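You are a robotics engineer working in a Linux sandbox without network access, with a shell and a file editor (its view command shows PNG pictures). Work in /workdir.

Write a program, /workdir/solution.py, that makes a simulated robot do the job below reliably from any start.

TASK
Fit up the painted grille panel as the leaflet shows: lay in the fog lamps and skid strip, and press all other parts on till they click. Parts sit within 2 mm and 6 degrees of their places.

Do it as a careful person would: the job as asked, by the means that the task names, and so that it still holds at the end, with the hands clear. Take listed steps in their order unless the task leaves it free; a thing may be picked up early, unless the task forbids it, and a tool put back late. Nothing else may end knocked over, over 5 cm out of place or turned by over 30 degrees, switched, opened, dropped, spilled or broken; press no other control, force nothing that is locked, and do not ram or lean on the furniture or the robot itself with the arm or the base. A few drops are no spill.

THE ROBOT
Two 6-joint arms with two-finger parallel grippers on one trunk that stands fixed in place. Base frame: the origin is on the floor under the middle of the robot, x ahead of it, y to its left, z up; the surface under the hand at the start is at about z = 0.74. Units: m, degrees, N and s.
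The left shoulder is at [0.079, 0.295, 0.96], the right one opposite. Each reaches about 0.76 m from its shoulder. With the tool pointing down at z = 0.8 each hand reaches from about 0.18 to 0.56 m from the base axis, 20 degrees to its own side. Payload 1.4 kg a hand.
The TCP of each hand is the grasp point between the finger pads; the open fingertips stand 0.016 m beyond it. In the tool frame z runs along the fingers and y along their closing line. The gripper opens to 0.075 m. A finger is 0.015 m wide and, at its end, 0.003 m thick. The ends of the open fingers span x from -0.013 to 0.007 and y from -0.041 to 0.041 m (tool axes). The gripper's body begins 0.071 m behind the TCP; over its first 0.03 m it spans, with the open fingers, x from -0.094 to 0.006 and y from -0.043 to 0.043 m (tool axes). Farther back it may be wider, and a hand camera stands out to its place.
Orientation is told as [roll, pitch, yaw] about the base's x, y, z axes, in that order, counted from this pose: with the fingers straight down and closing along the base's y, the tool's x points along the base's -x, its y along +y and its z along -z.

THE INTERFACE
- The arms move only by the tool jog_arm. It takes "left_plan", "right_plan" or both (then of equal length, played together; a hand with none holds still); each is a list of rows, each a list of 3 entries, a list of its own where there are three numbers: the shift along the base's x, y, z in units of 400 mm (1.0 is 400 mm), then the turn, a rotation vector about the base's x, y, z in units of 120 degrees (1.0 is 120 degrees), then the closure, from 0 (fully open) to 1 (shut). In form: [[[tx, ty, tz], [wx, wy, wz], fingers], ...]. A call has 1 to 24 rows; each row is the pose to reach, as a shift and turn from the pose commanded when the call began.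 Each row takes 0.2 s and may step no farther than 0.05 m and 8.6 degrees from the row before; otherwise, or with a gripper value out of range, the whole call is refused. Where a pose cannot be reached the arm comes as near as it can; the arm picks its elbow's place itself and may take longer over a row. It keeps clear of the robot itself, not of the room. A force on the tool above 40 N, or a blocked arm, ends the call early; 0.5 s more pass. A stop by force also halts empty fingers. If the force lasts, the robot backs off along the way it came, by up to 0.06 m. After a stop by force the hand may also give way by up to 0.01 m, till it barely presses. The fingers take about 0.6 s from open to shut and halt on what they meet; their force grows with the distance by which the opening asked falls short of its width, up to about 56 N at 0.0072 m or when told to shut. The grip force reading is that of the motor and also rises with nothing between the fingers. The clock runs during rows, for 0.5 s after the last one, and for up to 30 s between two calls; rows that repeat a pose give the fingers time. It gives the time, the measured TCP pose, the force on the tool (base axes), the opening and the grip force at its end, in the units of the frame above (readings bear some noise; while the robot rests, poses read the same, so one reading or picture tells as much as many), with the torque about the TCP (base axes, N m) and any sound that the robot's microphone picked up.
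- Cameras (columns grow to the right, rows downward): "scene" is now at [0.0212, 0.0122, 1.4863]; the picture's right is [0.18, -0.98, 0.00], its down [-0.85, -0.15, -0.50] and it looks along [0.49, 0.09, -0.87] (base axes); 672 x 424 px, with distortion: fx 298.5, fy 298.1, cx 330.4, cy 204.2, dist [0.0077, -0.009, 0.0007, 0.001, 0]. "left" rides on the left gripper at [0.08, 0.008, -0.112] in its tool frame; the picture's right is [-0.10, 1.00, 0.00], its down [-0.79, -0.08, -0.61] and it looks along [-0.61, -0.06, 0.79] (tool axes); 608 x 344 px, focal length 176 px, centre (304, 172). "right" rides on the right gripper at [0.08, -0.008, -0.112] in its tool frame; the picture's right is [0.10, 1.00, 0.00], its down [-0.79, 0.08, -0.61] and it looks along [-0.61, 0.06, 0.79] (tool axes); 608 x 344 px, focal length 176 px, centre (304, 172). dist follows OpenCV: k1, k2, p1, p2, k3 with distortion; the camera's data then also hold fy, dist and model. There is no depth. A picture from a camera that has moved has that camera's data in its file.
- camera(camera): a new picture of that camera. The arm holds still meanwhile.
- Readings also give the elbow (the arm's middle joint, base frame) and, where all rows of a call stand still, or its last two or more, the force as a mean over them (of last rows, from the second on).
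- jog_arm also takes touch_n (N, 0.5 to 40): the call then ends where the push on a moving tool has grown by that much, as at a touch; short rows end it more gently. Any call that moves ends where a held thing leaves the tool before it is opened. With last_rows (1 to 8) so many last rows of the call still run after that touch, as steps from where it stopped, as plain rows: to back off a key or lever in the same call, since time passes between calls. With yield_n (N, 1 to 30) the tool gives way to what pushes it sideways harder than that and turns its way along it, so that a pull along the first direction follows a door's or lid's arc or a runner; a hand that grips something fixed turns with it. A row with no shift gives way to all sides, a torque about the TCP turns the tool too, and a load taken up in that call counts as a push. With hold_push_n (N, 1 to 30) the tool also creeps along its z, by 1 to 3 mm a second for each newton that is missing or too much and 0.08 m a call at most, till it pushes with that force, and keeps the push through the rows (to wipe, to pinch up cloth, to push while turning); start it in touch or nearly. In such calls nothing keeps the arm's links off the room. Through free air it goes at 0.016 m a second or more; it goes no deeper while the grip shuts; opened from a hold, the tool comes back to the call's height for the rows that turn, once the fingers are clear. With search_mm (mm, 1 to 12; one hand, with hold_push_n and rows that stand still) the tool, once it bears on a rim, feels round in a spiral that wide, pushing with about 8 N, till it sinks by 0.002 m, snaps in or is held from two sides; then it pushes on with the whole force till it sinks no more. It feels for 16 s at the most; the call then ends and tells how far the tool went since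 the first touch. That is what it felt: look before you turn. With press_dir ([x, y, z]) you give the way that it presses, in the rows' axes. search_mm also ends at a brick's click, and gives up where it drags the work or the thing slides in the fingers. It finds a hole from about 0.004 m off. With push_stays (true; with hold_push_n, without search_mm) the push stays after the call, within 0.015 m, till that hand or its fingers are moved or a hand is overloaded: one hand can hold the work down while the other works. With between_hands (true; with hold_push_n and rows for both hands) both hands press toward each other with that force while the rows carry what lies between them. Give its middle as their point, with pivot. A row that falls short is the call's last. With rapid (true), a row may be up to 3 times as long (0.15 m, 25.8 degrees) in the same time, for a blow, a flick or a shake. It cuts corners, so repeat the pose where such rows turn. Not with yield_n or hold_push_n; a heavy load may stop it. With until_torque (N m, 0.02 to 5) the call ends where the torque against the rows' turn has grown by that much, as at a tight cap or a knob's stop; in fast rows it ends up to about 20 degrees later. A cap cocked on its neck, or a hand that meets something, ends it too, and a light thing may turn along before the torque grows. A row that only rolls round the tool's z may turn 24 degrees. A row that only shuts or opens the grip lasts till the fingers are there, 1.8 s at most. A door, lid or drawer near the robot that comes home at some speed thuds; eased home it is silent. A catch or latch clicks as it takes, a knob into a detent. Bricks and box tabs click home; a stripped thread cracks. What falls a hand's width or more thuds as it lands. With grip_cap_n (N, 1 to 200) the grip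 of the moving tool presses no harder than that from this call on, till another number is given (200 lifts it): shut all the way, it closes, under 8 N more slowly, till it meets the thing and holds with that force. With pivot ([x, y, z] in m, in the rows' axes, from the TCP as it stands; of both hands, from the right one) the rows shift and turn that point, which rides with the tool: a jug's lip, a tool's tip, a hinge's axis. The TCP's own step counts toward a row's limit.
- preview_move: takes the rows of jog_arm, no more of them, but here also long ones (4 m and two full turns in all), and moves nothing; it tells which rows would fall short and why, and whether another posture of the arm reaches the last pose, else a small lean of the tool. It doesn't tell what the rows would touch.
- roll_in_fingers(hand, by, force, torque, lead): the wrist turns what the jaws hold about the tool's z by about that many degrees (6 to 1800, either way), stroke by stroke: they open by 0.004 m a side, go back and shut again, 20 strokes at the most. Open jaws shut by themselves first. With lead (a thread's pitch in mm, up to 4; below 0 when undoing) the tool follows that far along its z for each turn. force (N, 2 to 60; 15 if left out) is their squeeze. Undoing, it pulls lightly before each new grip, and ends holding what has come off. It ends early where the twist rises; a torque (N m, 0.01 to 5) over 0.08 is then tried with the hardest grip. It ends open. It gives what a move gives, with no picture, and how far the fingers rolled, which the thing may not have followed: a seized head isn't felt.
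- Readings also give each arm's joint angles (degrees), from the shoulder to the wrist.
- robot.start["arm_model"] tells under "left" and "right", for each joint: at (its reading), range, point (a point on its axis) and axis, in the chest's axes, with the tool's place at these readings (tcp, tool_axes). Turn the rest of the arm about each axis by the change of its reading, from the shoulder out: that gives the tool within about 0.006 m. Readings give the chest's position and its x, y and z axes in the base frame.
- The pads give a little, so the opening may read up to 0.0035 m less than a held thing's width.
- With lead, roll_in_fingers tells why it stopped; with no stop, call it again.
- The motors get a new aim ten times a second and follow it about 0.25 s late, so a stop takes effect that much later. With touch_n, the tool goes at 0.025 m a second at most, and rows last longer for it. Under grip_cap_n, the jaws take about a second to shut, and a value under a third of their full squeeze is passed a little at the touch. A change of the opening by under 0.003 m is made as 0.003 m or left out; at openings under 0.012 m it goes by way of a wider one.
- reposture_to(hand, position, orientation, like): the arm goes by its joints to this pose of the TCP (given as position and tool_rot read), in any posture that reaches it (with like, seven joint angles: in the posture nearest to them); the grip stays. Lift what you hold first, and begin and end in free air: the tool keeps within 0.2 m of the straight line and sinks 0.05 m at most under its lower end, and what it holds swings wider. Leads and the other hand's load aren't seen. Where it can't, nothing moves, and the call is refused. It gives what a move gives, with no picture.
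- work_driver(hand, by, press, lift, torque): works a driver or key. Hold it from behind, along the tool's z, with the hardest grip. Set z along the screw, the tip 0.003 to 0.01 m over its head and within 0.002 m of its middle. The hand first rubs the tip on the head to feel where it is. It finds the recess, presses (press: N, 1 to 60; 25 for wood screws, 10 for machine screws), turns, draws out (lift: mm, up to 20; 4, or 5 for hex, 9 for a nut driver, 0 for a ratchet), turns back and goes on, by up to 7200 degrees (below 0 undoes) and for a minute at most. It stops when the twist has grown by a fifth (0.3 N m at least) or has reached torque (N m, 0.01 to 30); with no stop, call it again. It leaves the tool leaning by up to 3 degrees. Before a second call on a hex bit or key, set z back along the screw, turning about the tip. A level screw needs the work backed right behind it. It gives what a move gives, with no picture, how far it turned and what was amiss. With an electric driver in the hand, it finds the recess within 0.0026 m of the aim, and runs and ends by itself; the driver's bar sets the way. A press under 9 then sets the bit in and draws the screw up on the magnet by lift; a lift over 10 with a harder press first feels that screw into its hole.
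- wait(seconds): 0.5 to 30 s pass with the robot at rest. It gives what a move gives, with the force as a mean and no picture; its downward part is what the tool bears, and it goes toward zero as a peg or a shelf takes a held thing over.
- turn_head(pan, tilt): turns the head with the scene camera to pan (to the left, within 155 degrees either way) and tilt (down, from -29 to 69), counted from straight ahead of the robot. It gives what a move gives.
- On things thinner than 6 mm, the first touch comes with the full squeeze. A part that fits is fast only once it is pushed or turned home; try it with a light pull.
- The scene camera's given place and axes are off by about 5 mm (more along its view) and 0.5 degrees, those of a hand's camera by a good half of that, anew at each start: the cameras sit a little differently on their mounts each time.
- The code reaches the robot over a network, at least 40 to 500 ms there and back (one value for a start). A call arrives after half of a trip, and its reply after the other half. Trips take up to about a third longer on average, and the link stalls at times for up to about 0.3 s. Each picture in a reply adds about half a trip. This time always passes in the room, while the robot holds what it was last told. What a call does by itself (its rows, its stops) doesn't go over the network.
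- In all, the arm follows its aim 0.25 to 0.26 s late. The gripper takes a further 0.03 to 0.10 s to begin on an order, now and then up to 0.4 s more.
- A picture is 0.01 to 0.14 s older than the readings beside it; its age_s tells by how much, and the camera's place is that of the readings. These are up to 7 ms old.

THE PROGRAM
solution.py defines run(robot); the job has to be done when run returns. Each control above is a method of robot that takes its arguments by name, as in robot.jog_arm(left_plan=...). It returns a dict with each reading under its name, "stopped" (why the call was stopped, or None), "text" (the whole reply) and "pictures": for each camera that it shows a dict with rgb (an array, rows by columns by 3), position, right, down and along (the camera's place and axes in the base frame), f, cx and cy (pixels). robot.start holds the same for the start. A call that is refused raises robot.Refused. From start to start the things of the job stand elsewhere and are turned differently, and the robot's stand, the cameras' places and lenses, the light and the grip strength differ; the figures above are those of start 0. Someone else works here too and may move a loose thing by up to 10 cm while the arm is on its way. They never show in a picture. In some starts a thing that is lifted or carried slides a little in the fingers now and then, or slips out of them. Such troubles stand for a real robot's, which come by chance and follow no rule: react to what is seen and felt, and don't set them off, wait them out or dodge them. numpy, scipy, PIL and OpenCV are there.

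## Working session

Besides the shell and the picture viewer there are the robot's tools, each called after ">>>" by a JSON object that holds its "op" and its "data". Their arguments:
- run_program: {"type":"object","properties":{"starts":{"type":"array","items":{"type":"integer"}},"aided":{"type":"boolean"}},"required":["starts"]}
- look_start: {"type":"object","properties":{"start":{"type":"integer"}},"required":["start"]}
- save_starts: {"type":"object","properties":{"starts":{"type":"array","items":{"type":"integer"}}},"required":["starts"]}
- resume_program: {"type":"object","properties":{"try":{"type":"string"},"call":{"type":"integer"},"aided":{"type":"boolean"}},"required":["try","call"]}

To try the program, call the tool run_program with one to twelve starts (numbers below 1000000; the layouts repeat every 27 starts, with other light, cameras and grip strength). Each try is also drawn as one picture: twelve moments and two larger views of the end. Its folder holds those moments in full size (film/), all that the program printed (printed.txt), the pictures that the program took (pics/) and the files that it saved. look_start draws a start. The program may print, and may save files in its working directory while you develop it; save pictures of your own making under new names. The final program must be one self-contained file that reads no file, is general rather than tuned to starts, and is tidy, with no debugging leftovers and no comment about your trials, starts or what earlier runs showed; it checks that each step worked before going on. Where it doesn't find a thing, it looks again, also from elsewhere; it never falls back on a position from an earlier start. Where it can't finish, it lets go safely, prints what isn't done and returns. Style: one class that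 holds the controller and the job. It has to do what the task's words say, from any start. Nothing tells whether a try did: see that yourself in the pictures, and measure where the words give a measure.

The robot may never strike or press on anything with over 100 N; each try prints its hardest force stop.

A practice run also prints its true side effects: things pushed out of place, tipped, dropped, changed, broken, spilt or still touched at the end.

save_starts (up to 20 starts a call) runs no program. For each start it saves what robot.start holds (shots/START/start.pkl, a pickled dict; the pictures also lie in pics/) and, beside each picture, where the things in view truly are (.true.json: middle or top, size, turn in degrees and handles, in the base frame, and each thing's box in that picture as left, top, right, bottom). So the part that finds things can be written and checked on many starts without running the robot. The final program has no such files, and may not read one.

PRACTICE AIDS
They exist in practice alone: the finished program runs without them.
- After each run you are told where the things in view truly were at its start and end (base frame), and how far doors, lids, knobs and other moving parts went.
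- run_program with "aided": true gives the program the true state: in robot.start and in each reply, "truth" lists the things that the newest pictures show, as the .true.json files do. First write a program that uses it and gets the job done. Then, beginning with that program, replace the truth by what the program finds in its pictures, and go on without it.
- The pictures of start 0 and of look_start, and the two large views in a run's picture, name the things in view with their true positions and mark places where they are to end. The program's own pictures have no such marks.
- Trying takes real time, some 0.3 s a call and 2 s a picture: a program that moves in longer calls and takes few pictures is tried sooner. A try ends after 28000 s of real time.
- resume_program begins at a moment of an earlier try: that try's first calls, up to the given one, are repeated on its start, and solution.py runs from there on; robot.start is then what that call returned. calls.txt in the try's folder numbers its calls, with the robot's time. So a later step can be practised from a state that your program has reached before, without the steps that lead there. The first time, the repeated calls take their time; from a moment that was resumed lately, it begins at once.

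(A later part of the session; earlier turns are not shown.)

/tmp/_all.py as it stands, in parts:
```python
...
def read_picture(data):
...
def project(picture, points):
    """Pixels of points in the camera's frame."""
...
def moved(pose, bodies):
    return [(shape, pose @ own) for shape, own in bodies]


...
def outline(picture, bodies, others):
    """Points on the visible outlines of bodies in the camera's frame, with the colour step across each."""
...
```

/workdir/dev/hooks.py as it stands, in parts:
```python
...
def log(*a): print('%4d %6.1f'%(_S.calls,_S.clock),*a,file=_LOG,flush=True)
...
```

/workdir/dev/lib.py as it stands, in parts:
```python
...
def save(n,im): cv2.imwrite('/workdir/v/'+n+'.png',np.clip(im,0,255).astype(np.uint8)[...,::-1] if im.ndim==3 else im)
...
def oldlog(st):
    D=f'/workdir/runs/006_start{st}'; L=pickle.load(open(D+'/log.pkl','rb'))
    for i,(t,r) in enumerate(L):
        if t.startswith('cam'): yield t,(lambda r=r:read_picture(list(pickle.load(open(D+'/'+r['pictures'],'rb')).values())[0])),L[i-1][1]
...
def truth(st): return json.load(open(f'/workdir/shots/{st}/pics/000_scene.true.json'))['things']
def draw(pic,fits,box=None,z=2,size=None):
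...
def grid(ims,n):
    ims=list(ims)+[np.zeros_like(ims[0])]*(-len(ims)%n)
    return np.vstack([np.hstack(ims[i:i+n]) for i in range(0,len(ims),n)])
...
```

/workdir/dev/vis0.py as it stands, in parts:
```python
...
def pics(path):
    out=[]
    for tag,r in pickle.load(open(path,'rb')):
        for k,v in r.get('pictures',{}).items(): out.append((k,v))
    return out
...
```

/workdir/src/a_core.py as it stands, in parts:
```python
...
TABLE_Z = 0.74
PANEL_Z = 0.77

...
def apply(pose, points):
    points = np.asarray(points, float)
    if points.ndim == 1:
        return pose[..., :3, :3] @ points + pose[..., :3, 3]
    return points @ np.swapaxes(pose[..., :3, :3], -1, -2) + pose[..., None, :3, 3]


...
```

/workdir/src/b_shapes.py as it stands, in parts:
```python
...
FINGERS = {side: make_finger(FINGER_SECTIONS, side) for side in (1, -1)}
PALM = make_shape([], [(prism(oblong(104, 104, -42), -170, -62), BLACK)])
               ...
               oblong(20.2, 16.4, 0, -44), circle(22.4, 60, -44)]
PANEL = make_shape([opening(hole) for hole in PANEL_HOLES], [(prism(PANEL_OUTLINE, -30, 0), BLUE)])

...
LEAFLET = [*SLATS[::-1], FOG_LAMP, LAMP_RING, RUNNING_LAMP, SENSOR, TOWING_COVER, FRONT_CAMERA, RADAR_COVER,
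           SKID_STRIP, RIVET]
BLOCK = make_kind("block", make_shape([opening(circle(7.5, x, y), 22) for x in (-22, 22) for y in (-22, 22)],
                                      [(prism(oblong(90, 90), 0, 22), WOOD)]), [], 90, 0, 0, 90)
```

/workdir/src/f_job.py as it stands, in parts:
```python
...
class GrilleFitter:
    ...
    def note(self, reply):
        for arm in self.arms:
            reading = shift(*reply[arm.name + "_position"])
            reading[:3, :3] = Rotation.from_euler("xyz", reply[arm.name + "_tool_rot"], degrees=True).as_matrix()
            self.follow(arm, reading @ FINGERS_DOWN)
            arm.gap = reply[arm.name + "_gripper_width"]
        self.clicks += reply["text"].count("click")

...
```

```bash
cd /workdir && sed -E 's/[|]? ?[^|]*joints allow[^|]*//' runs/009_start8/log.txt | grep -v '^ *[0-9]* *[0-9.]* *jog_arm {} F \[[^]]*\] w [0-9.]* *$' | cut -c1-210 | sed -n '/PART running/,$p' | grep -v 'fit panel share [01].[09]' | head -120
```

```text
 183  374.3 PART running lamp left 0 [  0   0 -95] [  0   0 -88]

 185  380.6       #77 fit running lamp share 0.84 len 83 surprise 0.8

 187  384.0       #78 fit running lamp share 0.90 len 95 surprise 1.4


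 190  390.4       #79 fit running lamp share 0.86 len 95 surprise 1.9



 194  397.9       #80 fit running lamp share 0.89 len 72 surprise 2.6
 194  397.9 picked gap 0.0149 slip [ 0.3  0.1 -0.4 -0.1  1.1  0. ] est-true [ 1.4 -4.2 -1.4] yaw 85.0 tilt 0 z [0.74, 0.759]

 196  399.6       #81 fit running lamp share 0.88 len 71 surprise 2.2
 196  399.6 lifted [ 0.2  0.1 -0.3  0.1  1.1  0. ] est-true [ 0.9 -4.3 -1. ] yaw 85.0 tilt 0 z [0.767, 0.786]

 198  402.7       #82 fit running lamp share 0.85 len 65 surprise 2.1
 198  402.7 hover [-2.5  2.2 27.  -0.  -0.3 -0.3] est-true [ 0.3 -5.7 -3.5] yaw 92.0 tilt 1 z [0.792, 0.812]

 200  406.1       #83 fit running lamp share 0.74 len 57 surprise 2.4
 200  406.1 hover [ 3.5  1.5 14.2  0.1 -0.6 -0. ] est-true [ 0.8 -5.7 -4.3] yaw 92.0 tilt 1 z [0.78, 0.799]

 202  409.4       #84 fit running lamp share 0.71 len 57 surprise 2.4
 202  409.4 hover [ 0.4 -2.   9.2 -0.3 -0.  -0.1] est-true [ 1.3 -5.8 -4.3] yaw 93.0 tilt 0 z [0.776, 0.795]

 204  412.8       #85 fit running lamp share 0.76 len 62 surprise 2.3
 204  412.8 hover [ 0.5  1.4 10.8 -0.  -0.3  0.1] est-true [ 0.6 -5.7 -4.7] yaw 93.0 tilt 1 z [0.778, 0.797]

 206  416.0       #86 fit running lamp share 0.72 len 59 surprise 2.4
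 206  416.0 push3 [ 0.8  2.3  6.   0.1 -0.8  0.3] est-true [ 0.5 -5.9 -5.5] yaw 93.0 tilt 1 z [0.774, 0.793]

 208  419.1       #87 fit running lamp share 0.73 len 59 surprise 2.3
 208  419.1 push10 [ 0.9  2.4  5.8 -0.  -1.   0.3] est-true [ 0.6 -6.  -5.7] yaw 93.0 tilt 1 z [0.774, 0.793]

 210  422.4       #88 fit running lamp share 0.76 len 63 surprise 2.2
 210  422.4 push18 [ 0.6  2.7  5.8  0.1 -0.7  0.4] est-true [ 0.9 -5.7 -5.7] yaw 93.0 tilt 1 z [0.774, 0.793]

 212  425.6       #89 fit running lamp share 0.74 len 62 surprise 2.4
 212  425.6 push28 [ 0.6  2.8  5.5  0.3 -0.7  0.5] est-true [ 0.9 -5.7 -6. ] yaw 93.0 tilt 2 z [0.774, 0.793]



 216  431.3       #90 fit running lamp share 0.77 len 79 surprise 3.6
 216  431.3 released [-0.9  1.5  0.2 -0.5  0.2 -0.1] est-true [ 0.7 -5.4 -5.3] yaw 92.0 tilt 0 z [0.767, 0.786]
 216  431.3 PART parking sensor right 1 [   0    8 -100] [  0   8 -13]




 221  446.0       #91 fit panel share 0.11 len 14 surprise 1.8
 221  446.0       #91 fit parking sensor share 0.63 len 16 surprise 3.9

 223  449.4       #92 fit parking sensor share 0.60 len 18 surprise 5.7


 226  456.0       #93 fit parking sensor share 0.55 len 18 surprise 1.4




 231  466.1       #94 fit panel share 0.12 len 12 surprise 2.3
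 231  466.1       #94 fit parking sensor share 0.60 len 15 surprise 1.9
 231  466.1 picked gap 0.0205 slip [-1.7  0.2  0.4 -0.6 -0.3 -0.1] est-true [ 13.6 -19.1  -0.4] yaw 95.0 tilt 1 z [0.741, 0.762]

 233  467.8       #95 fit panel share 0.12 len 12 surprise 2.9
 233  467.8       #95 fit parking sensor share 0.66 len 17 surprise 1.3
 233  467.8 lifted [-1.7  0.1  0.6 -0.6 -0.8 -0.1] est-true [ 14.3 -20.4  -0.6] yaw 95.0 tilt 0 z [0.763, 0.784]

 235  472.3       #96 fit parking sensor share 0.74 len 5 surprise 2.2
 235  472.3 hover [-1.8  2.3 28.9  0.8  0.9  0. ] est-true [-1.  -6.2 -3.6] yaw -179.0 tilt 1 z [0.793, 0.814]

 237  475.7       #97 fit parking sensor share 0.00 len 0 surprise 0.0
 237  475.7 hover [-1.8 -0.2 14.  -0.1 -0.2  0.3] est-true [-0.  -4.2 10.4] yaw -179.0 tilt 0 z [0.778, 0.799]

 239  479.0       #98 fit parking sensor share 0.67 len 4 surprise 0.8
 239  479.0 hover [ 1.   0.6 15.9  0.2 -0.2  0.1] est-true [-0.8 -6.4 -4.6] yaw -179.0 tilt 0 z [0.78, 0.801]

 241  482.4       #99 fit parking sensor share 0.00 len 0 surprise 0.0
 241  482.4 hover [-0.3 -0.5 13.9 -0.3  0.1  0. ] est-true [ 1.2 -5.4 -1.6] yaw -180.0 tilt 0 z [0.778, 0.799]

 243  485.5       #100 fit parking sensor share 0.00 len 0 surprise 0.0
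 243  485.5 push3 [ 0.2  0.3 -0.9 -0.2 -0.2 -0. ] est-true [ 0.2 -6.4 12.4] yaw -180.0 tilt 0 z [0.763, 0.784]

 245  488.7       #101 fit parking sensor share 0.00 len 0 surprise 0.0
 245  488.7 push10 [ 0.   0.4 -1.1  0.  -0.1 -0.1] est-true [ 0.2 -6.4 13.4] yaw -180.0 tilt 0 z [0.763, 0.784]

 247  491.8       #102 fit parking sensor share 0.00 len 0 surprise 0.0
 247  491.8 push18 [ 0.   0.4 -1.2  0.8  0.6 -0.5] est-true [ 0.2 -6.4 13.4] yaw 180.0 tilt 1 z [0.763, 0.784]

 249  495.0       #103 fit parking sensor share 0.00 len 0 surprise 0.0
 249  495.0 push28 [-0.   0.3 -1.7  0.9  1.  -0.6] est-true [ 0.2 -5.4 13.4] yaw 180.0 tilt 1 z [0.762, 0.783]

| heard: snap

 253  500.7       #104 fit parking sensor share 0.00 len 0 surprise 0.0
 253  500.7 released [ 1.   0.6 15.9  0.2 -0.2  0.1] est-true [ 0.2 -6.4 14.4] yaw 180.0 tilt 0 z [0.762, 0.783]
 253  500.7 PART towing eye cover right 0 [   0    0 -111] [0 0 2]

 255  506.7       #105 fit towing eye cover share 0.80 len 24 surprise 4.3
 256  508.9     jog_arm {} F [1.7, 0.1, -2.0] w 0.0465  right hand out of reach, approached as far as the arm can: row 3 (row 3: the arm would meet the robot's body; short by 0.004 m and 1.0 degrees) 
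 256  508.9 FAIL the right arm was held up: out of reach


 258  511.7 PART radar cover right 4 [   0  -20 -106] [  0 -20  92]

 260  515.2       #106 fit radar cover share 0.98 len 40 surprise 3.4

 262  518.5       #107 fit radar cover share 0.96 len 45 surprise 4.2


 265  524.6       #108 fit radar cover share 0.65 len 32 surprise 4.1




 270  534.7       #109 fit radar cover share 0.92 len 30 surprise 2.7
 270  534.7 picked gap 0.0226 slip [-1.7 -0.1  1.   0.1  0.1  0.1] est-true [ -3.6 -14.5  -0.6] yaw -106.0 tilt 0 z [0.74, 0.757]

 272  536.3       #110 fit radar cover share 0.98 len 28 surprise 2.7
```

```bash
cd /workdir && cat dev/lib.py dev/fitshape.py dev/fitfing.py; ls runs runs/009_start8 | head -30
```

```text
"""dev: load the src pieces into one namespace, with a tap on trace()"""
import glob,pickle,json,time,sys,os
_src=''.join(open(f).read() for f in sorted(glob.glob('/workdir/src/[a-y]_*.py')))
_src=_src.replace("    fit.share = fit.length /","    fit.dbg=(edges,targets,weight,misfit(state),project(picture, apply(place(state), edges.points)))\n    fit.share = fit.length /")
open('/tmp/_all.py','w').write(_src)
exec(compile(_src,'/tmp/_all.py','exec'))
np.set_printoptions(precision=2,suppress=True,linewidth=200)
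def save(n,im): cv2.imwrite('/workdir/v/'+n+'.png',np.clip(im,0,255).astype(np.uint8)[...,::-1] if im.ndim==3 else im)
def toolread(r,h):
    T=shift(*r[h+'_position']); T[:3,:3]=Rotation.from_euler('xyz',r[h+'_tool_rot'],degrees=True).as_matrix(); return T@FINGERS_DOWN
def oldlog(st):
    D=f'/workdir/runs/006_start{st}'; L=pickle.load(open(D+'/log.pkl','rb'))
    for i,(t,r) in enumerate(L):
        if t.startswith('cam'): yield t,(lambda r=r:read_picture(list(pickle.load(open(D+'/'+r['pictures'],'rb')).values())[0])),L[i-1][1]
def start(st): return pickle.load(open(f'/workdir/shots/{st}/start.pkl','rb'))
def truth(st): return json.load(open(f'/workdir/shots/{st}/pics/000_scene.true.json'))['things']
def draw(pic,fits,box=None,z=2,size=None):
    if box is None: box=(0,0,pic.rgb.shape[1],pic.rgb.shape[0])
    x0,y0,x1,y1=[int(v) for v in box]
    if size: z=size/(x1-x0)
    M=np.array([[z,0,(0.5-x0)*z-.5],[0,z,(0.5-y0)*z-.5]])
    im=cv2.warpAffine(pic.rgb,M,(int(round((x1-x0)*z)),int(round((y1-y0)*z))),flags=cv2.INTER_CUBIC).clip(0,255).astype(np.uint8)
    for f in fits:
        if not hasattr(f,'dbg'): continue
        e,t,w,r,px=f.dbg
        for p,ww,rr,w0 in zip(px,w,r,e.weight):
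            q=M@[*p,1]; cv2.circle(im,(int(q[0]*16),int(q[1]*16)),12,(0,255,0) if abs(rr)<1 and ww>.3*w0 else (255,0,0),-1,cv2.LINE_AA,4)
    return im
def grid(ims,n):
    ims=list(ims)+[np.zeros_like(ims[0])]*(-len(ims)%n)
    return np.vstack([np.hstack(ims[i:i+n]) for i in range(0,len(ims),n)])
KINDS={k.name:k for k in LEAFLET}
def truth_parts(T):
    out=[]
    for t in T:
        k=KINDS.get(t['name'])
        if k: out.append(SimpleNamespace(kind=k,tilt=k.tilt,pose=lying(k,*t['centre'][:2],t['yaw']*DEG,k.tilt),seat=None))
    return out
def rpy(T): return Rotation.from_matrix((T@FINGERS_DOWN)[:3,:3]).as_euler('xyz',degrees=True).round().astype(int)
from lib import *
def sdist(pic,solids,T,tg):
    d=np.full(len(tg),1e9)
    for s in solids:
        p=project(pic,apply(T,np.asarray(s)*MM)); h=p[cv2.convexHull(p.astype(np.float32),returnPoints=False)[:,0]]
        e=np.roll(h,-1,0)-h; n=unit(e[:,::-1]*[1,-1]); n*=np.sign(((h-h.mean(0))*n).sum(1))[:,None]
        d=np.minimum(d,(tg@n.T-(h*n).sum(1)).max(1))
    return d
def solve(views,build,p,p0,ps,X,xs,iters=3):
    """views: (group, pic, place(x), targets, weight, extra). X[group] nuisance (prior xs)"""
    G=sorted({v[0] for v in views},key=str); n=len(xs); m=len(p)
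    for it in range(iters):
        H=np.diag(np.r_[1/ps**2,np.tile(1/xs**2,len(G))]); g=H@np.r_[p-p0,np.concatenate([X[k] for k in G])]; R=[]
        for k,pic,place,tg,w,ex in views:
            f=lambda p,x:sdist(pic,build(p,ex),place(x),tg)
            r=f(p,X[k]); J=np.array([(f(p+e*.02,X[k])-r)/.02 for e in np.eye(m)]+[(f(p,X[k]+e*1e-4)-r)/1e-4 for e in np.eye(n)])
            W=w/(1+(r/.7)**2)/.4**2; i=np.r_[:m,m+n*G.index(k)+np.arange(n)]
            H[np.ix_(i,i)]+=(J*W)@J.T; g[i]+=(J*W)@r; R.append(r[w>.3])
        d=-np.linalg.solve(H,g); p=p+d[:m]
        for j,k in enumerate(G): X[k]=X[k]+d[m+n*j:m+n*j+n]
    return p,np.sqrt(np.diag(inverse(H)))[:m],1.48*np.median(abs(np.concatenate(R)))
from fitshape import *
V=[]
for st in (0,1,7):
  for t,p,rd in oldlog(st):
    if 'fing' in t:
        h=t.split()[1]; pic=p(); V.append(((st,h),pic,inverse(toolread(rd,h))@pic.pose,rd[h+'_gripper_width']))
for st in range(27):
    s=start(st)
    for h in('left','right'):
        pic=read_picture(s['pictures'][h]); V.append(((st,h),pic,inverse(toolread(s,h))@pic.pose,s[h+'_gripper_width']))
for h in('left','right'): print(np.mean([to_vector(v[2]) for v in V if v[0][1]==h],0).round(5).tolist(),np.std([to_vector(v[2]) for v in V if v[0][1]==h],0)*1e3)
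p0=np.array([(16,-4,5,0,1.5),(5,-11.5,7,0,3.5),(-5,-18.5,7,.2,7),(-46,-48,7,2.2,23)]).ravel(); p=p0.copy(); ps=np.array([[.5,2,1,.3,1],[.1,2,1,.3,2],[3,3,1,1,3],[.1,4,2,2,4]]).ravel()
X={v[0]:np.zeros(6) for v in V}
def build(p,w):
    out=[]
    for side in(1,-1):
        r=[[(b,side*(i+w*500),z),(f,side*(i+w*500),z),(f,side*(o+w*500),z),(b,side*(i+1+w*500),z)] for z,b,f,i,o in p.reshape(-1,5)]
        out+=[a+b for a,b in zip(r,r[1:])]
    return out
for it in range(5):
    F={s:make_finger(p.reshape(-1,5),s) for s in(1,-1)}; views=[]; fs=[]
    for k,pic,M,w in V:
        place=lambda s,M=M:inverse(M@to_pose(s))
        f=trace(pic,new_belief(STATE_SIGMA[MOUNT]),place,[(F[s],shift(y=s*w/2)) for s in (1,-1)],[(PALM,inverse(M))]); fs.append(f)
        if it<3: X[k]=f.mean
        if f.share>.4: views.append((k,pic,place,f.dbg[1],f.dbg[2],w))
    p,sd,r=solve(views,build,p,p0,ps,X,STATE_SIGMA[MOUNT]); print(len(views),r,np.mean([f.share for f in fs]))
print(p.reshape(-1,5),sd.reshape(-1,5)); A=np.array(list(X.values()))/[MM,MM,MM,DEG,DEG,DEG]; print(A.mean(0),A.std(0))
for h in("left","right"): A=np.array([X[k] for k in X if k[1]==h])/[MM,MM,MM,DEG,DEG,DEG]; print(h,A.mean(0),A.std(0)); print(A[:,:3].T.round(1))
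save('a',grid([draw(V[i][1],[fs[i]],(170,135,440,270),2.4) for i in (6,8,11,40)],2))
runs:
002_start1
004_start0
005_start0
005_start1
006_start0
006_start1
006_start7
007_start12
008_start12
009_start13
009_start8

runs/009_start8:
calls.txt
film
film.png
i001.jpg
i002.jpg
i003.jpg
i004.jpg
i005.jpg
i006.jpg
i007.jpg
i008.jpg
i009.jpg
i010.jpg
i011.jpg
i012.jpg
i013.jpg
```

View /workdir/runs/009_start8/film.png

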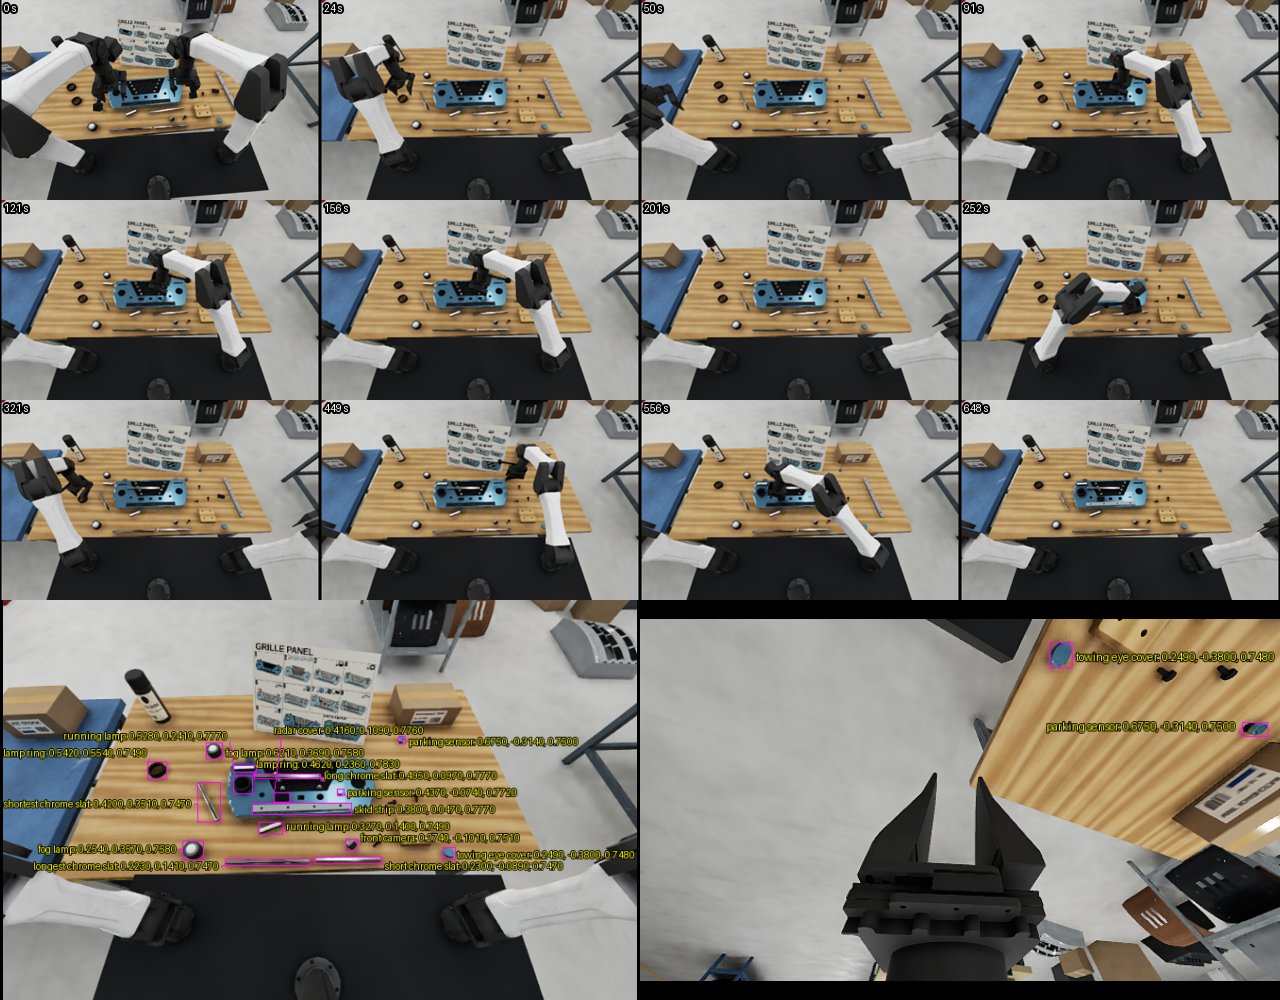

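```bash
cd /workdir && cat > dev/rd.sh <<'EOF'
#!/bin/sh
# usage: rd.sh runfolder  -> filtered log
sed -E 's/[|]? ?[^|]*joints allow[^|]*//' runs/$1/log.txt | grep -v '^ *$' | grep -v 'fit panel share [01].[09]' | cut -c1-200
EOF
chmod +x dev/rd.sh; dev/rd.sh 009_start8 | sed -n '/PART radar/,$p' | tail -n +8 | grep -v ' fit '; echo; dev/rd.sh 009_start13 | sed -n '/PART/,$p' | grep -v ' fit ' | grep -v hover
```

```text
 272  536.3 lifted [-2.1 -0.1  1.4  0.2 -0.2  0.3] est-true [ -4.3 -14.8  -0.1] yaw -106.0 tilt 1 z [0.766, 0.783]
 276  549.6 hover [-2.8 -0.7 31.5  0.4  0.8 -0.4] est-true [-0.5 -4.  -6. ] yaw 92.0 tilt 1 z [0.799, 0.816]
 278  553.0 hover [-1.1 -1.6  6.5  0.2  0.2 -0.2] est-true [-0.6 -3.4 -6. ] yaw 93.0 tilt 1 z [0.774, 0.792]
 280  556.4 hover [-1.1  0.2 10.   0.2  0.3 -0.2] est-true [-0.4 -3.4 -6.5] yaw 93.0 tilt 1 z [0.778, 0.796]
 282  559.8 hover [ 1.2  0.2 13.4  0.1 -0.3 -0. ] est-true [-0.5 -3.1 -6.1] yaw 93.0 tilt 1 z [0.781, 0.799]
 284  562.9 push3 [ 3.  -1.2  5.4 -0.4 -0.6 -0. ] est-true [-0.2 -2.4 -7.1] yaw 93.0 tilt 2 z [0.773, 0.792]
 286  566.1 push10 [ 3.5 -1.2  5.1 -0.3 -0.7 -0.6] est-true [-0.3 -2.9 -6.4] yaw 93.0 tilt 1 z [0.773, 0.792]
 288  569.3 push18 [ 4.3 -0.7  3.8 -0.5 -0.8 -1. ] est-true [-0.8 -2.1 -6.7] yaw 92.0 tilt 1 z [0.773, 0.79]
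 290  572.5 push28 [ 4.3 -0.8  3.9 -0.6 -0.1 -1.1] est-true [-0.7 -2.1 -6.6] yaw 92.0 tilt 1 z [0.773, 0.79]
 294  578.5 released [ 3.6 -0.1 -1.7 -0.5  1.5 -0.2] est-true [-0.4 -2.5 -7.2] yaw 92.0 tilt 0 z [0.767, 0.784]
 294  578.5 PART skid strip right 0 [ 0 -4  7] [ 0 -4 92]
 306  604.1 picked gap 0.0232 slip [ 2.  -0.   0.3 -0.2  0.3  0.2] est-true [ -3.8 -11.1   0.2] yaw 7.0 tilt 0 z [0.74, 0.752]
 308  605.9 lifted [ 2.  -0.   0.3 -0.2  0.1  0.2] est-true [ -4.4 -11.9   0.9] yaw 7.0 tilt 1 z [0.761, 0.777]
 311  613.3 hover [-3.6 -6.7 22.8 -0.9 -0.7 -0.3] est-true [-0.4 -6.  -4.2] yaw 92.0 tilt 2 z [0.79, 0.809]
 313  616.8 hover [-0.9  0.4  5.5  0.1  0.7  0.3] est-true [-0.6 -6.4 -3.5] yaw 92.0 tilt 0 z [0.775, 0.789]
 315  620.2 hover [ 2.   0.6  9.4 -0.1 -0.   0.1] est-true [ 0.1 -6.7 -3.6] yaw 92.0 tilt 1 z [0.778, 0.793]
 317  623.6 hover [-0.9  0.1  2.3 -0.   0.2 -0. ] est-true [-0.2 -6.5 -2.7] yaw 92.0 tilt 0 z [0.771, 0.785]
 319  626.4 push3 [-1.  -0.2  0.8 -0.2  0.5  0. ] est-true [ 0.1 -6.5 -3.2] yaw 92.0 tilt 0 z [0.771, 0.783]
 321  629.7 push10 [-1.1 -0.2  0.9 -0.4  0.6  0. ] est-true [ 0.1 -6.6 -3. ] yaw 92.0 tilt 0 z [0.771, 0.783]
 325  635.5 released [-0.8 -0.1  1.1 -0.2  0.3  0. ] est-true [-0.  -6.4 -2.8] yaw 92.0 tilt 0 z [0.771, 0.783]

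  94  174.9 PART longest chrome slat left 17 [ 0 32 93] [ 0 32 87]
 106  200.2 picked gap 0.0111 slip [ 0.5 -0.4 -0.2 -0.2 -0.4  0.1] est-true [ 3.9 -2.4 -0. ] yaw 93.0 tilt 0 z [0.74, 0.754]
 108  201.6 lifted [ 0.7 -0.3 -0.2 -0.3 -1.2  0.1] est-true [ 4.1 -1.7  0.9] yaw 93.0 tilt 0 z [0.768, 0.782]
 118  218.3 push3 [ 1.   0.2 10.  -0.  -1.5  0.3] est-true [ 4.2 -2.4  2. ] yaw 87.0 tilt 2 z [0.772, 0.794]
| the left tool went since the first touch: [-0.0001, 0.0004, -0.0039] | heard: snap | stopped in row 5 (left hand): it sank and bears again, or is held from two sides; the commanded pose is now the m
 120  230.9 search [ 1.3  0.   6.   0.1 -2.5  0.5] est-true [ 4.4 -3.3  2. ] yaw 87.0 tilt 0 z [0.772, 0.786]
 122  233.7 push10 [ 1.2 -0.   6.1  0.2 -3.2  0.5] est-true [ 4.5 -3.5  2.1] yaw 87.0 tilt 0 z [0.772, 0.786]
 124  236.5 push18 [ 1.1 -0.1  6.4  1.3 -3.   0.3] est-true [ 4.7 -3.5  2.4] yaw 87.0 tilt 0 z [0.772, 0.786]
 126  239.3 push28 [ 0.9 -0.2  6.4  2.6 -3.3  0.2] est-true [ 5.  -3.8  2.4] yaw 87.0 tilt 0 z [0.772, 0.786]
 130  244.5 released [ 0.2  0.   7.2  2.2 -4.3  0.4] est-true [ 4.7 -4.6  3.2] yaw 87.0 tilt 0 z [0.772, 0.786]
 130  244.5 PART long chrome slat left 12 [  0 -28 -98] [  0 -28 -93]
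 143  270.9 picked gap 0.0111 slip [ 2.3  0.5  1.2 -0.2 -0.7  0.2] est-true [ 5.9  5.3 -1.1] yaw -98.0 tilt 1 z [0.74, 0.754]
 145  272.3 lifted [ 2.5  0.5  1.4 -0.4 -0.5  0.1] est-true [ 6.6  5.6 -1.5] yaw -98.0 tilt 1 z [0.763, 0.779]
| stopped in row 4 (left hand): the held thing left the tool; the commanded pose is now the measured one
 146  274.8 FAIL the left arm was held up: stopped in row 4 (left hand): the held thing left the tool; the commanded pose is now the measured one
 148  277.4 PART fog lamp left 0 [   0    0 -102] [  0   0 -33]
 150  281.5 FAIL the fog lamp isn't where it was
 152  284.4 PART lamp ring left 0 [  0   0 -46] [  0   0 -33]
 164  307.6 picked gap 0.0561 slip [-1.9  0.5 -0.1  1.7  1.9  0.2] est-true [ 4.4 -0.8 -2.2] yaw -46.0 tilt 0 z [0.741, 0.758]
 166  309.2 lifted [-2.2  0.2  0.6  0.6  1.9  0.3] est-true [ 4.5 -1.9 -2.9] yaw -46.0 tilt 0 z [0.765, 0.783]
 176  324.9 push3 [ 1.3  0.2 -0.7  0.2 -0.7  0.1] est-true [ 4.8 -4.7 -6.9] yaw -32.0 tilt 2 z [0.774, 0.795]
 178  327.8 push10 [ 1.8  0.3 -1.8  0.2 -1.  -0.1] est-true [ 5.1 -5.  -7. ] yaw -32.0 tilt 2 z [0.774, 0.794]
 180  330.7 push18 [ 2.   0.3 -2.1  0.2 -1.1 -0.4] est-true [ 5.4 -5.1 -7.4] yaw -32.0 tilt 2 z [0.774, 0.794]
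| heard: snap
 182  333.5 push28 [ 2.1 -0.  -3.5 -0.1 -0.4 -0.4] est-true [ 5.4 -5.4 -7.7] yaw -33.0 tilt 0 z [0.774, 0.792]
 186  338.6 released [ 0.6 -0.1 -2.4  0.1 -0.4 -0.4] est-true [ 4.1 -4.7 -6.6] yaw -32.0 tilt 0 z [0.774, 0.792]
 186  338.6 PART running lamp left 0 [ 0  0 16] [ 0  0 87]
| heard: pop
 197  360.6 FAIL the fingers missed the running lamp
 199  363.5 PART parking sensor right 0 [  0   0 -92] [  0   0 -33]
 213  392.1 picked gap 0.021 slip [ 1.3  0.1  0.8  0.7 -0.7 -0. ] est-true [ 5.3 -1.9  0.3] yaw -92.0 tilt 0 z [0.74, 0.761]
 215  393.4 lifted [ 1.2  0.2  1.1  1.1 -1.3 -0. ] est-true [ 4.8 -2.   0.4] yaw -92.0 tilt 0 z [0.768, 0.789]
 225  408.6 push3 [ 0.4  2.5 13.9  0.9  0.7  0. ] est-true [ 2.8 -3.7  0.4] yaw -33.0 tilt 2 z [0.773, 0.795]
| the right tool went since the first touch: [-0.0002, -0.0001, 0.0]
 227  426.3 search [ 0.2  3.9 14.2  3.7  1.2 -0.1] est-true [ 3.1 -3.9  0.7] yaw -33.0 tilt 5 z [0.773, 0.796]
 229  429.2 push10 [-0.   3.9 14.5  3.8  1.2  0.1] est-true [ 3.  -3.8  0.9] yaw -33.0 tilt 5 z [0.773, 0.796]
 231  431.9 push18 [-0.1  4.  14.6  3.9  1.2  0.1] est-true [ 2.9 -3.7  1.1] yaw -33.0 tilt 5 z [0.773, 0.796]
 233  434.7 push28 [-0.2  3.9 15.1  4.7  2.   0.2] est-true [ 2.8 -3.9  1.5] yaw -33.0 tilt 5 z [0.773, 0.796]
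 237  439.6 released [ 0.4  2.6 15.4  4.5  1.5  0.3] est-true [ 5.6 -0.3  5.9] yaw -60.0 tilt 24 z [0.764, 0.795]
 237  439.6 PART towing eye cover right 7 [  0 -28 -14] [  0 -28 -33]
 249  461.5 picked gap 0.03 slip [-1.2  0.2  0.8  0.3  0.4 -0.2] est-true [ 7.6 -7.3 -0.5] yaw -90.0 tilt 0 z [0.741, 0.758]
 251  462.8 lifted [-1.5  0.2  0.9  0.4  0.6 -0.1] est-true [ 7.3 -7.2 -0.4] yaw -90.0 tilt 1 z [0.761, 0.778]
 261  478.9 push3 [ 1.4  1.3  5.5  0.2  0.  -0. ] est-true [ 5.8 -5.5 -4. ] yaw -108.0 tilt 2 z [0.772, 0.791]
| heard: snap
 263  481.7 push10 [ 2.2  0.4 -1.2 -0.1 -0.5  0. ] est-true [ 5.9 -4.7 -4.7] yaw -108.0 tilt 2 z [0.766, 0.784]
 265  484.5 push18 [ 2.5  0.3 -1.7 -0.4 -1.   0.7] est-true [ 6.1 -4.8 -5.2] yaw -107.0 tilt 1 z [0.766, 0.784]
 267  487.3 push28 [ 2.5  0.2 -2.  -0.9 -1.2  1.2] est-true [ 6.  -4.9 -5.5] yaw -106.0 tilt 0 z [0.766, 0.783]
 271  492.2 released [ 2.5  0.1 -2.2 -0.6 -1.6  1.2] est-true [ 6.  -4.9 -5.7] yaw -106.0 tilt 0 z [0.766, 0.783]
 271  492.2 PART radar cover right 5 [  0 -24  26] [  0 -24  87]
 283  516.0 picked gap 0.0228 slip [-1.4 -0.3 -0.1  0.2  1.3 -0.2] est-true [ 1.9 -6.  -1.7] yaw -154.0 tilt 0 z [0.74, 0.757]
 285  517.3 lifted [-1.9 -0.2  0.5  0.5  1.7 -0.2] est-true [ 2.2 -5.3 -1.4] yaw -154.0 tilt 1 z [0.765, 0.782]
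 295  533.2 push3 [ 3.3 -1.1  8.1 -0.6 -0.5 -0.2] est-true [ 4.3 -4.8 -3.4] yaw -92.0 tilt 2 z [0.773, 0.791]
| the right tool went since the first touch: [-0.0001, 0.0002, -0.0014]
 297  551.0 search [ 5.3 -0.9  7.  -0.4 -3.7 -0.9] est-true [ 4.2 -4.3 -3.5] yaw -93.0 tilt 5 z [0.771, 0.792]
 299  553.8 push10 [ 5.7 -0.9  6.8 -0.4 -3.9 -0.9] est-true [ 4.2 -3.9 -3.7] yaw -93.0 tilt 5 z [0.771, 0.792]
 301  556.6 push18 [ 6.  -0.9  6.6 -0.4 -4.  -0.9] est-true [ 4.2 -3.6 -3.9] yaw -93.0 tilt 5 z [0.771, 0.792]
 303  559.3 push28 [ 6.4 -0.8  6.3  0.5 -5.  -1.2] est-true [ 4.2 -3.4 -4.2] yaw -93.0 tilt 6 z [0.77, 0.792]
 307  564.4 released [ 6.2  0.1  4.3 -2.6 -8.9 -1. ] est-true [ 3.9 -2.  -5.4] yaw -93.0 tilt 13 z [0.766, 0.794]
 307  564.4 PART skid strip right 0 [ 0  0 -2] [ 0  0 87]
 319  587.3 picked gap 0.0231 slip [0.3 0.  0.1 0.4 0.2 0.2] est-true [ 2.4 -5.9 -1.2] yaw 178.0 tilt 0 z [0.74, 0.752]
 321  588.7 lifted [0.2 0.1 0.5 0.7 0.  0.2] est-true [ 2.9 -6.1 -1.1] yaw 178.0 tilt 1 z [0.763, 0.778]
 331  605.5 push3 [ 3.7 -0.7  1.3 -0.  -0.8  0. ] est-true [ 4.4 -3.7 -4.7] yaw -93.0 tilt 1 z [0.771, 0.786]
 333  608.4 push10 [ 3.8 -0.7  1.  -0.4 -0.9 -0. ] est-true [ 4.4 -3.5 -5. ] yaw -93.0 tilt 1 z [0.771, 0.786]
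 337  613.2 released [ 3.9 -0.9  0.7 -1.4 -1.1  0. ] est-true [ 4.4 -3.5 -5.3] yaw -93.0 tilt 1 z [0.771, 0.786]
```

```bash
cd /workdir && sed -i 's/^PANEL_Z = 0.77$/PANEL_Z = 0.775/' src/a_core.py && sed -i 's/prism(PANEL_OUTLINE, -30, 0)/prism(PANEL_OUTLINE, -35, 0)/' src/b_shapes.py && sed -i 's/count("click")/count("snap")/' src/f_job.py
cat >> dev/lib.py <<'EOF'
SHAPES={k.name:k.shape for k in LEAFLET+[BLOCK]}; SHAPES.update({'panel':PANEL,'palm':PALM,'f1':FINGERS[1],'f-1':FINGERS[-1]})
class Rec:
    def __init__(s,name):
        s.d='/workdir/runs/'+name; s.R=pickle.load(open(s.d+'/rec.pkl','rb')); s.pics={r['n']:r for r in s.R if r['what']=='pic'}; s.fits=[r for r in s.R if r['what']=='fit']
    def pic(s,n): return read_picture(dict(s.pics[n]['data'],rgb=cv2.imread(s.d+'/i%03d.jpg'%n)[...,::-1]))
def bod(L): return [(SHAPES[n],p) for n,p in L if n in SHAPES]
def asfit(pic,f,key='T'):
    e=outline(pic,moved(f[key],bod(f['bodies'])),bod(f['others'])); px=project(pic,e.points)
    return SimpleNamespace(dbg=(e,px,e.weight,0*e.weight,px))
def label(im,t): im=np.ascontiguousarray(im); cv2.putText(im,str(t),(3,14),0,.45,(255,255,0),1,cv2.LINE_AA); return im
def crop(pic,f,fits,half=45,size=300,t=''):
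    c=project(pic,apply(f['T'],bod(f['bodies'])[0][0].centre)); c=np.clip(c,30,[578,314]); return label(draw(pic,fits,(c[0]-half,c[1]-half,int(c[0]-half)+2*half,int(c[1]-half)+2*half),size=size),t)
EOF
cd dev && cat > /tmp/t.py <<'EOF'
import sys; sys.path.insert(0,'/workdir/dev')
from lib import *
r=Rec('009_start13')
for f in r.fits:
    if f['name'] not in('panel','f1'): print(f['n'],f['name'][:8],round(f['share'],2),end='; ')
ims=[]
for f in r.fits:
    if f['name'] in('fog lamp','running lamp'):
        p=r.pic(f['n']); ims.append(label(draw(p,[asfit(p,f)],z=1.2),f['n']))
save('a',grid(ims,2))
EOF
rm -f ../v/*.png; python3 /tmp/t.py
```

```text
44 longest  0.63; 45 longest  0.46; 46 longest  0.48; 47 longest  0.53; 48 longest  0.71; 49 longest  0.76; 50 longest  0.78; 51 longest  0.78; 52 longest  0.79; 53 longest  0.8; 54 longest  0.73; 55 longest  0.71; 56 longest  0.69; 57 longest  0.66; 58 longest  0.6; 59 long chr 0.76; 60 long chr 0.56; 61 long chr 0.2; 62 long chr 0.55; 63 long chr 0.74; 64 fog lamp 0.19; 65 lamp rin 0.67; 66 lamp rin 0.64; 67 lamp rin 0.59; 68 lamp rin 0.63; 69 lamp rin 0.79; 70 lamp rin 0.7; 71 lamp rin 0.52; 72 lamp rin 0.44; 73 lamp rin 0.42; 74 lamp rin 0.8; 75 lamp rin 0.8; 76 lamp rin 0.81; 77 lamp rin 0.85; 78 lamp rin 0.85; 79 running  0.56; 80 running  0.56; 81 running  0.33; 82 parking  0.78; 83 parking  0.69; 84 parking  0.45; 85 parking  0.72; 86 parking  0.74; 87 parking  0.96; 88 parking  0.94; 89 parking  0.78; 90 parking  0.85; 91 parking  0.81; 92 parking  0.87; 93 parking  0.87; 94 parking  0.87; 95 parking  0.87; 96 parking  0.54; 97 towing e 0.75; 98 towing e 0.88; 99 towing e 0.88; 100 towing e 0.89; 101 towing e 0.93; 102 towing e 0.8; 103 towing e 1.0; 104 towing e 0.96; 105 towing e 0.96; 106 towing e 0.92; 107 towing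 e 1.0; 108 towing e 1.0; 109 towing e 1.0; 110 towing e 1.0; 111 radar co 0.75; 112 radar co 0.53; 113 radar co 0.6; 114 radar co 0.74; 115 radar co 0.84; 116 radar co 0.95; 117 radar co 1.0; 118 radar co 0.96; 119 radar co 1.0; 120 radar co 1.0; 121 radar co 1.0; 122 radar co 1.0; 123 radar co 1.0; 124 radar co 0.96; 125 radar co 1.0; 126 skid str 1.0; 127 skid str 1.0; 128 skid str 0.95; 129 skid str 1.0; 130 skid str 1.0; 131 skid str 0.96; 132 skid str 0.95; 133 skid str 0.97; 134 skid str 0.96; 135 skid str 0.94; 136 skid str 0.96; 137 skid str 0.98; 
```

View /workdir/v/a.png

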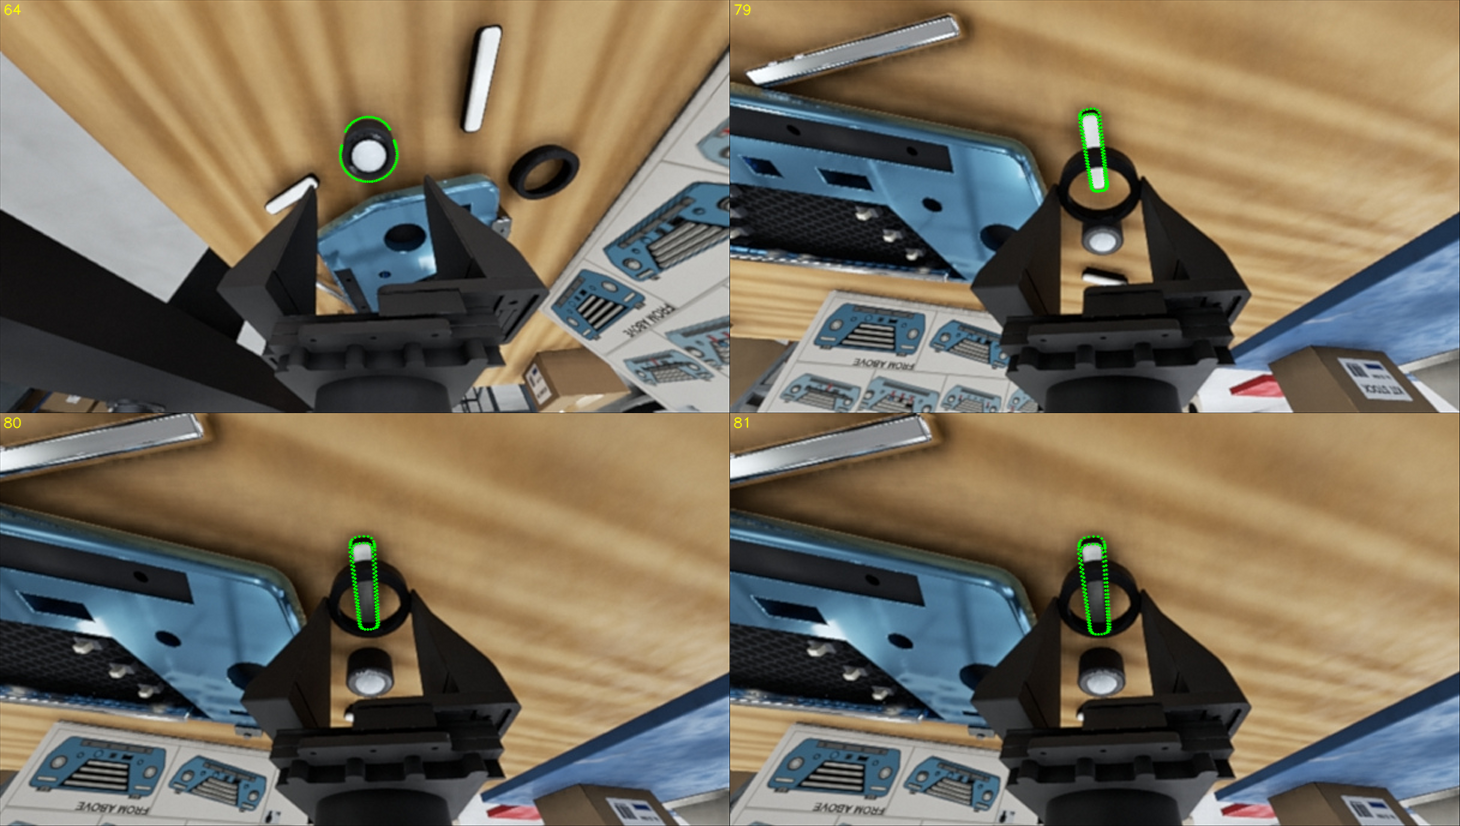

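```bash
cd /workdir && cat > /tmp/t.py <<'EOF'
import sys; sys.path.insert(0,'/workdir/dev')
from lib import *
seen={}
for st in range(27):
    for t in truth(st):
        seen.setdefault(t['name'],[]).append(t)
for n,L in seen.items(): print(n,len(L),{k:v for k,v in L[0].items() if k not in('name','box','centre')})
print()
r=Rec('009_start13')
for n in (77,78,79): print(r.pics[n]['data']['position'])
for st in (0,1,7): print([t for t,_,_ in oldlog(st) if 'part' in t])
EOF
python3 /tmp/t.py | cut -c1-700; sed -n 180,190p runs/009_start13/calls.txt | cut -c1-200
```

```text
fog lamp 53 {'size': [0.048, 0.048, 0.036], 'yaw': -97.0, 'tilt': 0, 'foot_top_z': [0.74, 0.776]}
skid strip 27 {'size': [0.3, 0.024, 0.012], 'yaw': 3.0, 'tilt': 0, 'foot_top_z': [0.74, 0.752]}
longest chrome slat 27 {'size': [0.24, 0.012, 0.014], 'yaw': 88.0, 'tilt': 0, 'foot_top_z': [0.74, 0.754]}
long chrome slat 27 {'size': [0.214, 0.012, 0.014], 'yaw': -82.0, 'tilt': 0, 'foot_top_z': [0.74, 0.754]}
short chrome slat 27 {'size': [0.188, 0.012, 0.014], 'yaw': 7.0, 'tilt': 0, 'foot_top_z': [0.74, 0.754]}
shortest chrome slat 27 {'size': [0.162, 0.012, 0.014], 'yaw': 96.0, 'tilt': 0, 'foot_top_z': [0.74, 0.754]}
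lamp ring 54 {'size': [0.057, 0.057, 0.018], 'yaw': 129.0, 'tilt': 0, 'foot_top_z': [0.74, 0.757]}
running lamp 54 {'size': [0.072, 0.016, 0.019], 'yaw': -1.0, 'tilt': 0, 'foot_top_z': [0.74, 0.759]}
parking sensor 51 {'size': [0.022, 0.022, 0.021], 'yaw': -51.0, 'tilt': 0, 'foot_top_z': [0.74, 0.761]}
radar cover 27 {'size': [0.046, 0.024, 0.017], 'yaw': -98.0, 'tilt': 0, 'foot_top_z': [0.74, 0.757]}
front camera 26 {'size': [0.026, 0.022, 0.027], 'yaw': -16.0, 'tilt': 90, 'foot_top_z': [0.74, 0.762]}
towing eye cover 27 {'size': [0.031, 0.031, 0.017], 'yaw': 130.0, 'tilt': 0, 'foot_top_z': [0.74, 0.757]}
push rivet 5 {'size': [0.016, 0.016, 0.028], 'yaw': -141.0, 'tilt': 75, 'foot_top_z': [0.735, 0.758]}

[0.42 0.23 0.9 ]
[0.42 0.23 0.91]
[0.3  0.26 0.93]
['cam left part fog lamp', 'cam left part fog lamp', 'cam left part fog lamp', 'cam left part fog lamp', 'cam left part longest chrome slat', 'cam left part lamp ring', 'cam left part lamp ring', 'cam left part lamp ring', 'cam left part lamp ring', 'cam left part running lamp', 'cam left part running lamp', 'cam left part running lamp', 'cam left part running lamp', 'cam left part parking sensor', 'cam left part parking sensor', 'cam left part parking sensor', 'cam left part radar cover', 'cam right part skid strip', 'cam right part skid strip', 'cam right part skid strip', 'cam right part skid strip', 'cam right part parking sensor', 'cam right part parking sensor', 'cam right part parking
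['cam left part fog lamp', 'cam left part fog lamp', 'cam left part fog lamp', 'cam left part longest chrome slat', 'cam left part longest chrome slat', 'cam left part longest chrome slat', 'cam left part lamp ring', 'cam left part lamp ring', 'cam left part lamp ring', 'cam left part running lamp', 'cam left part running lamp', 'cam left part running lamp', 'cam left part running lamp', 'cam right part fog lamp', 'cam right part skid strip', 'cam right part skid strip', 'cam right part skid strip', 'cam right part skid strip', 'cam right part parking sensor', 'cam right part parking sensor', 'cam right part parking sensor', 'cam right part radar cover', 'cam right part front camera', 'cam r
['cam left part fog lamp', 'cam left part fog lamp', 'cam left part fog lamp', 'cam left part longest chrome slat', 'cam left part lamp ring', 'cam left part lamp ring', 'cam left part lamp ring', 'cam left part running lamp', 'cam right part skid strip', 'cam right part skid strip', 'cam right part skid strip', 'cam right part skid strip', 'cam right part parking sensor', 'cam right part radar cover', 'cam right part front camera', 'cam right part towing eye cover']
180 330.9 s camera
181 333.5 s jog_arm
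182 333.7 s camera
183 336.3 s jog_arm
184 337.6 s jog_arm
185 338.6 s jog_arm
186 338.8 s camera
187 342.3 s jog_arm
188 342.5 s camera
189 345.4 s jog_arm
190 345.6 s camera
```

```bash
cd /workdir && cat dev/oldcal.py; cat > /tmp/t.py <<'EOF'
import sys; sys.path.insert(0,'/workdir/dev')
from lib import *
r=Rec('009_start13')
ims=[]
for n,c in ((64,(307,125)),(79,(311,200)),(80,(308,215))):
    p=r.pic(n); p.rgb=255*(p.rgb/255)**.6; ims.append(draw(p,[],(c[0]-40,c[1]-40,c[0]+40,c[1]+40),size=400))
for f in r.fits:
    if f['name']=='lamp ring' and f['n'] in (65,70,78):
        p=r.pic(f['n']); p.rgb=255*(p.rgb/255)**.6; ims.append(crop(p,f,[],60,400,f['n']))
save('a',grid(ims,3))
EOF
rm -f v/*.png; python3 /tmp/t.py
```

```text
from lib import *
U=np.array([MM,MM,MM,DEG,DEG,DEG])
def hand(w): return [(FINGERS[s],shift(y=s*w/2)) for s in (1,-1)]
def calib(st,fing=True,verbose=False):
    L=list(oldlog(st)); panel=find_panel(L[1][1]()); s0=start(st); out={}
    for h in('left','right'):
        arm=SimpleNamespace(name=h,play=0.,belief=new_belief(STATE_SIGMA),mount=inverse(toolread(s0,h))@read_picture(s0['pictures'][h]).pose,joints=np.zeros(6)); arm.belief.mean[GIVE]=GIVE_MEAN
        if fing:
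          for t,p,rd in L:
            if h+' fing' in t and rd[h+'_gripper_width']>.02:
                arm.belief=trace(p(),arm.belief,lambda s:inverse(arm.mount@to_pose(s[...,MOUNT])),hand(rd[h+'_gripper_width']),[(PALM,inverse(arm.mount))])
        E=[];t0=time.time()
        for t,p,rd in L:
            if not any(h+' '+k in t for k in('panel','shut','touch','push')): continue
            pic=p(); q=backward(inverse(SHOULDER[h])@pic.pose@inverse(arm.mount)); d=q-arm.joints; arm.joints=q; arm.play=np.clip(arm.play-d[0]/(.13*DEG),-1,1)
            keep=.8*np.exp(-norm(d)/.5); loosen(arm.belief,LOCAL,LOCAL_SIGMA*np.sqrt(1-keep**2),keep)
            T0=true_tool(arm,arm.belief.mean,q); M=arm.mount@to_pose(arm.belief.mean[MOUNT])
            if 'push' in t or 'touch' in t: loosen(arm.belief,LOCAL,LOCAL_SIGMA*5,0)
            f=trace(pic,arm.belief,lambda s:inverse(true_tool(arm,s,q)@arm.mount@to_pose(s[...,MOUNT])),[(PANEL,panel)],moved(inverse(M),hand(rd[h+'_gripper_width'])+[(PALM,shift())]))
            if f.share>.6: arm.belief=f
            T=true_tool(arm,arm.belief.mean,q); e=np.r_[(T-T0)[:3,3],to_vector(T@inverse(T0))[3:]]/U; E.append(np.r_[e,f.share,f.length,f.surprise])
            if verbose==2 and h=='left' and len(E)<33: print(len(E),(q/DEG).round(),e,E[-1][6:], (T[:3,3]*1e3).round())
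            if verbose==3 and ('touch' in t or 'push' in t): print('   ',t,'tip z',min(apply(T@o,s.corners)[:,2].min() for s,o in hand(0))*1e3,e)
        E=np.array(E); m=arm.belief.mean
        if verbose:
            print(st,h,'share',E[:12,6],'min',E[:,6].min(),'time',round((time.time()-t0)/len(E),2))
            print('   innov',norm(E[:10,:3]),'rms',np.sqrt((E[10:32,:6]**2).mean(0)),'small',np.sqrt((E[33:68,:6]**2).mean(0)),'surp',np.percentile(E[:68,8],[50,90,100]))
            print('   mount',m[MOUNT]/U,'give',m[GIVE]/DEG,'base',m[BASE]/U,'off',m[OFFSETS]/DEG)
        loosen(arm.belief,LOCAL,LOCAL_SIGMA,0); out[h]=arm
    return panel,out
if __name__=='__main__':
    for st in(0,1,7):
        for fing in(False,True): r=calib(st,fing,True)
        pickle.dump(r,open(f'/workdir/dev/cal{st}.pkl','wb'))
```

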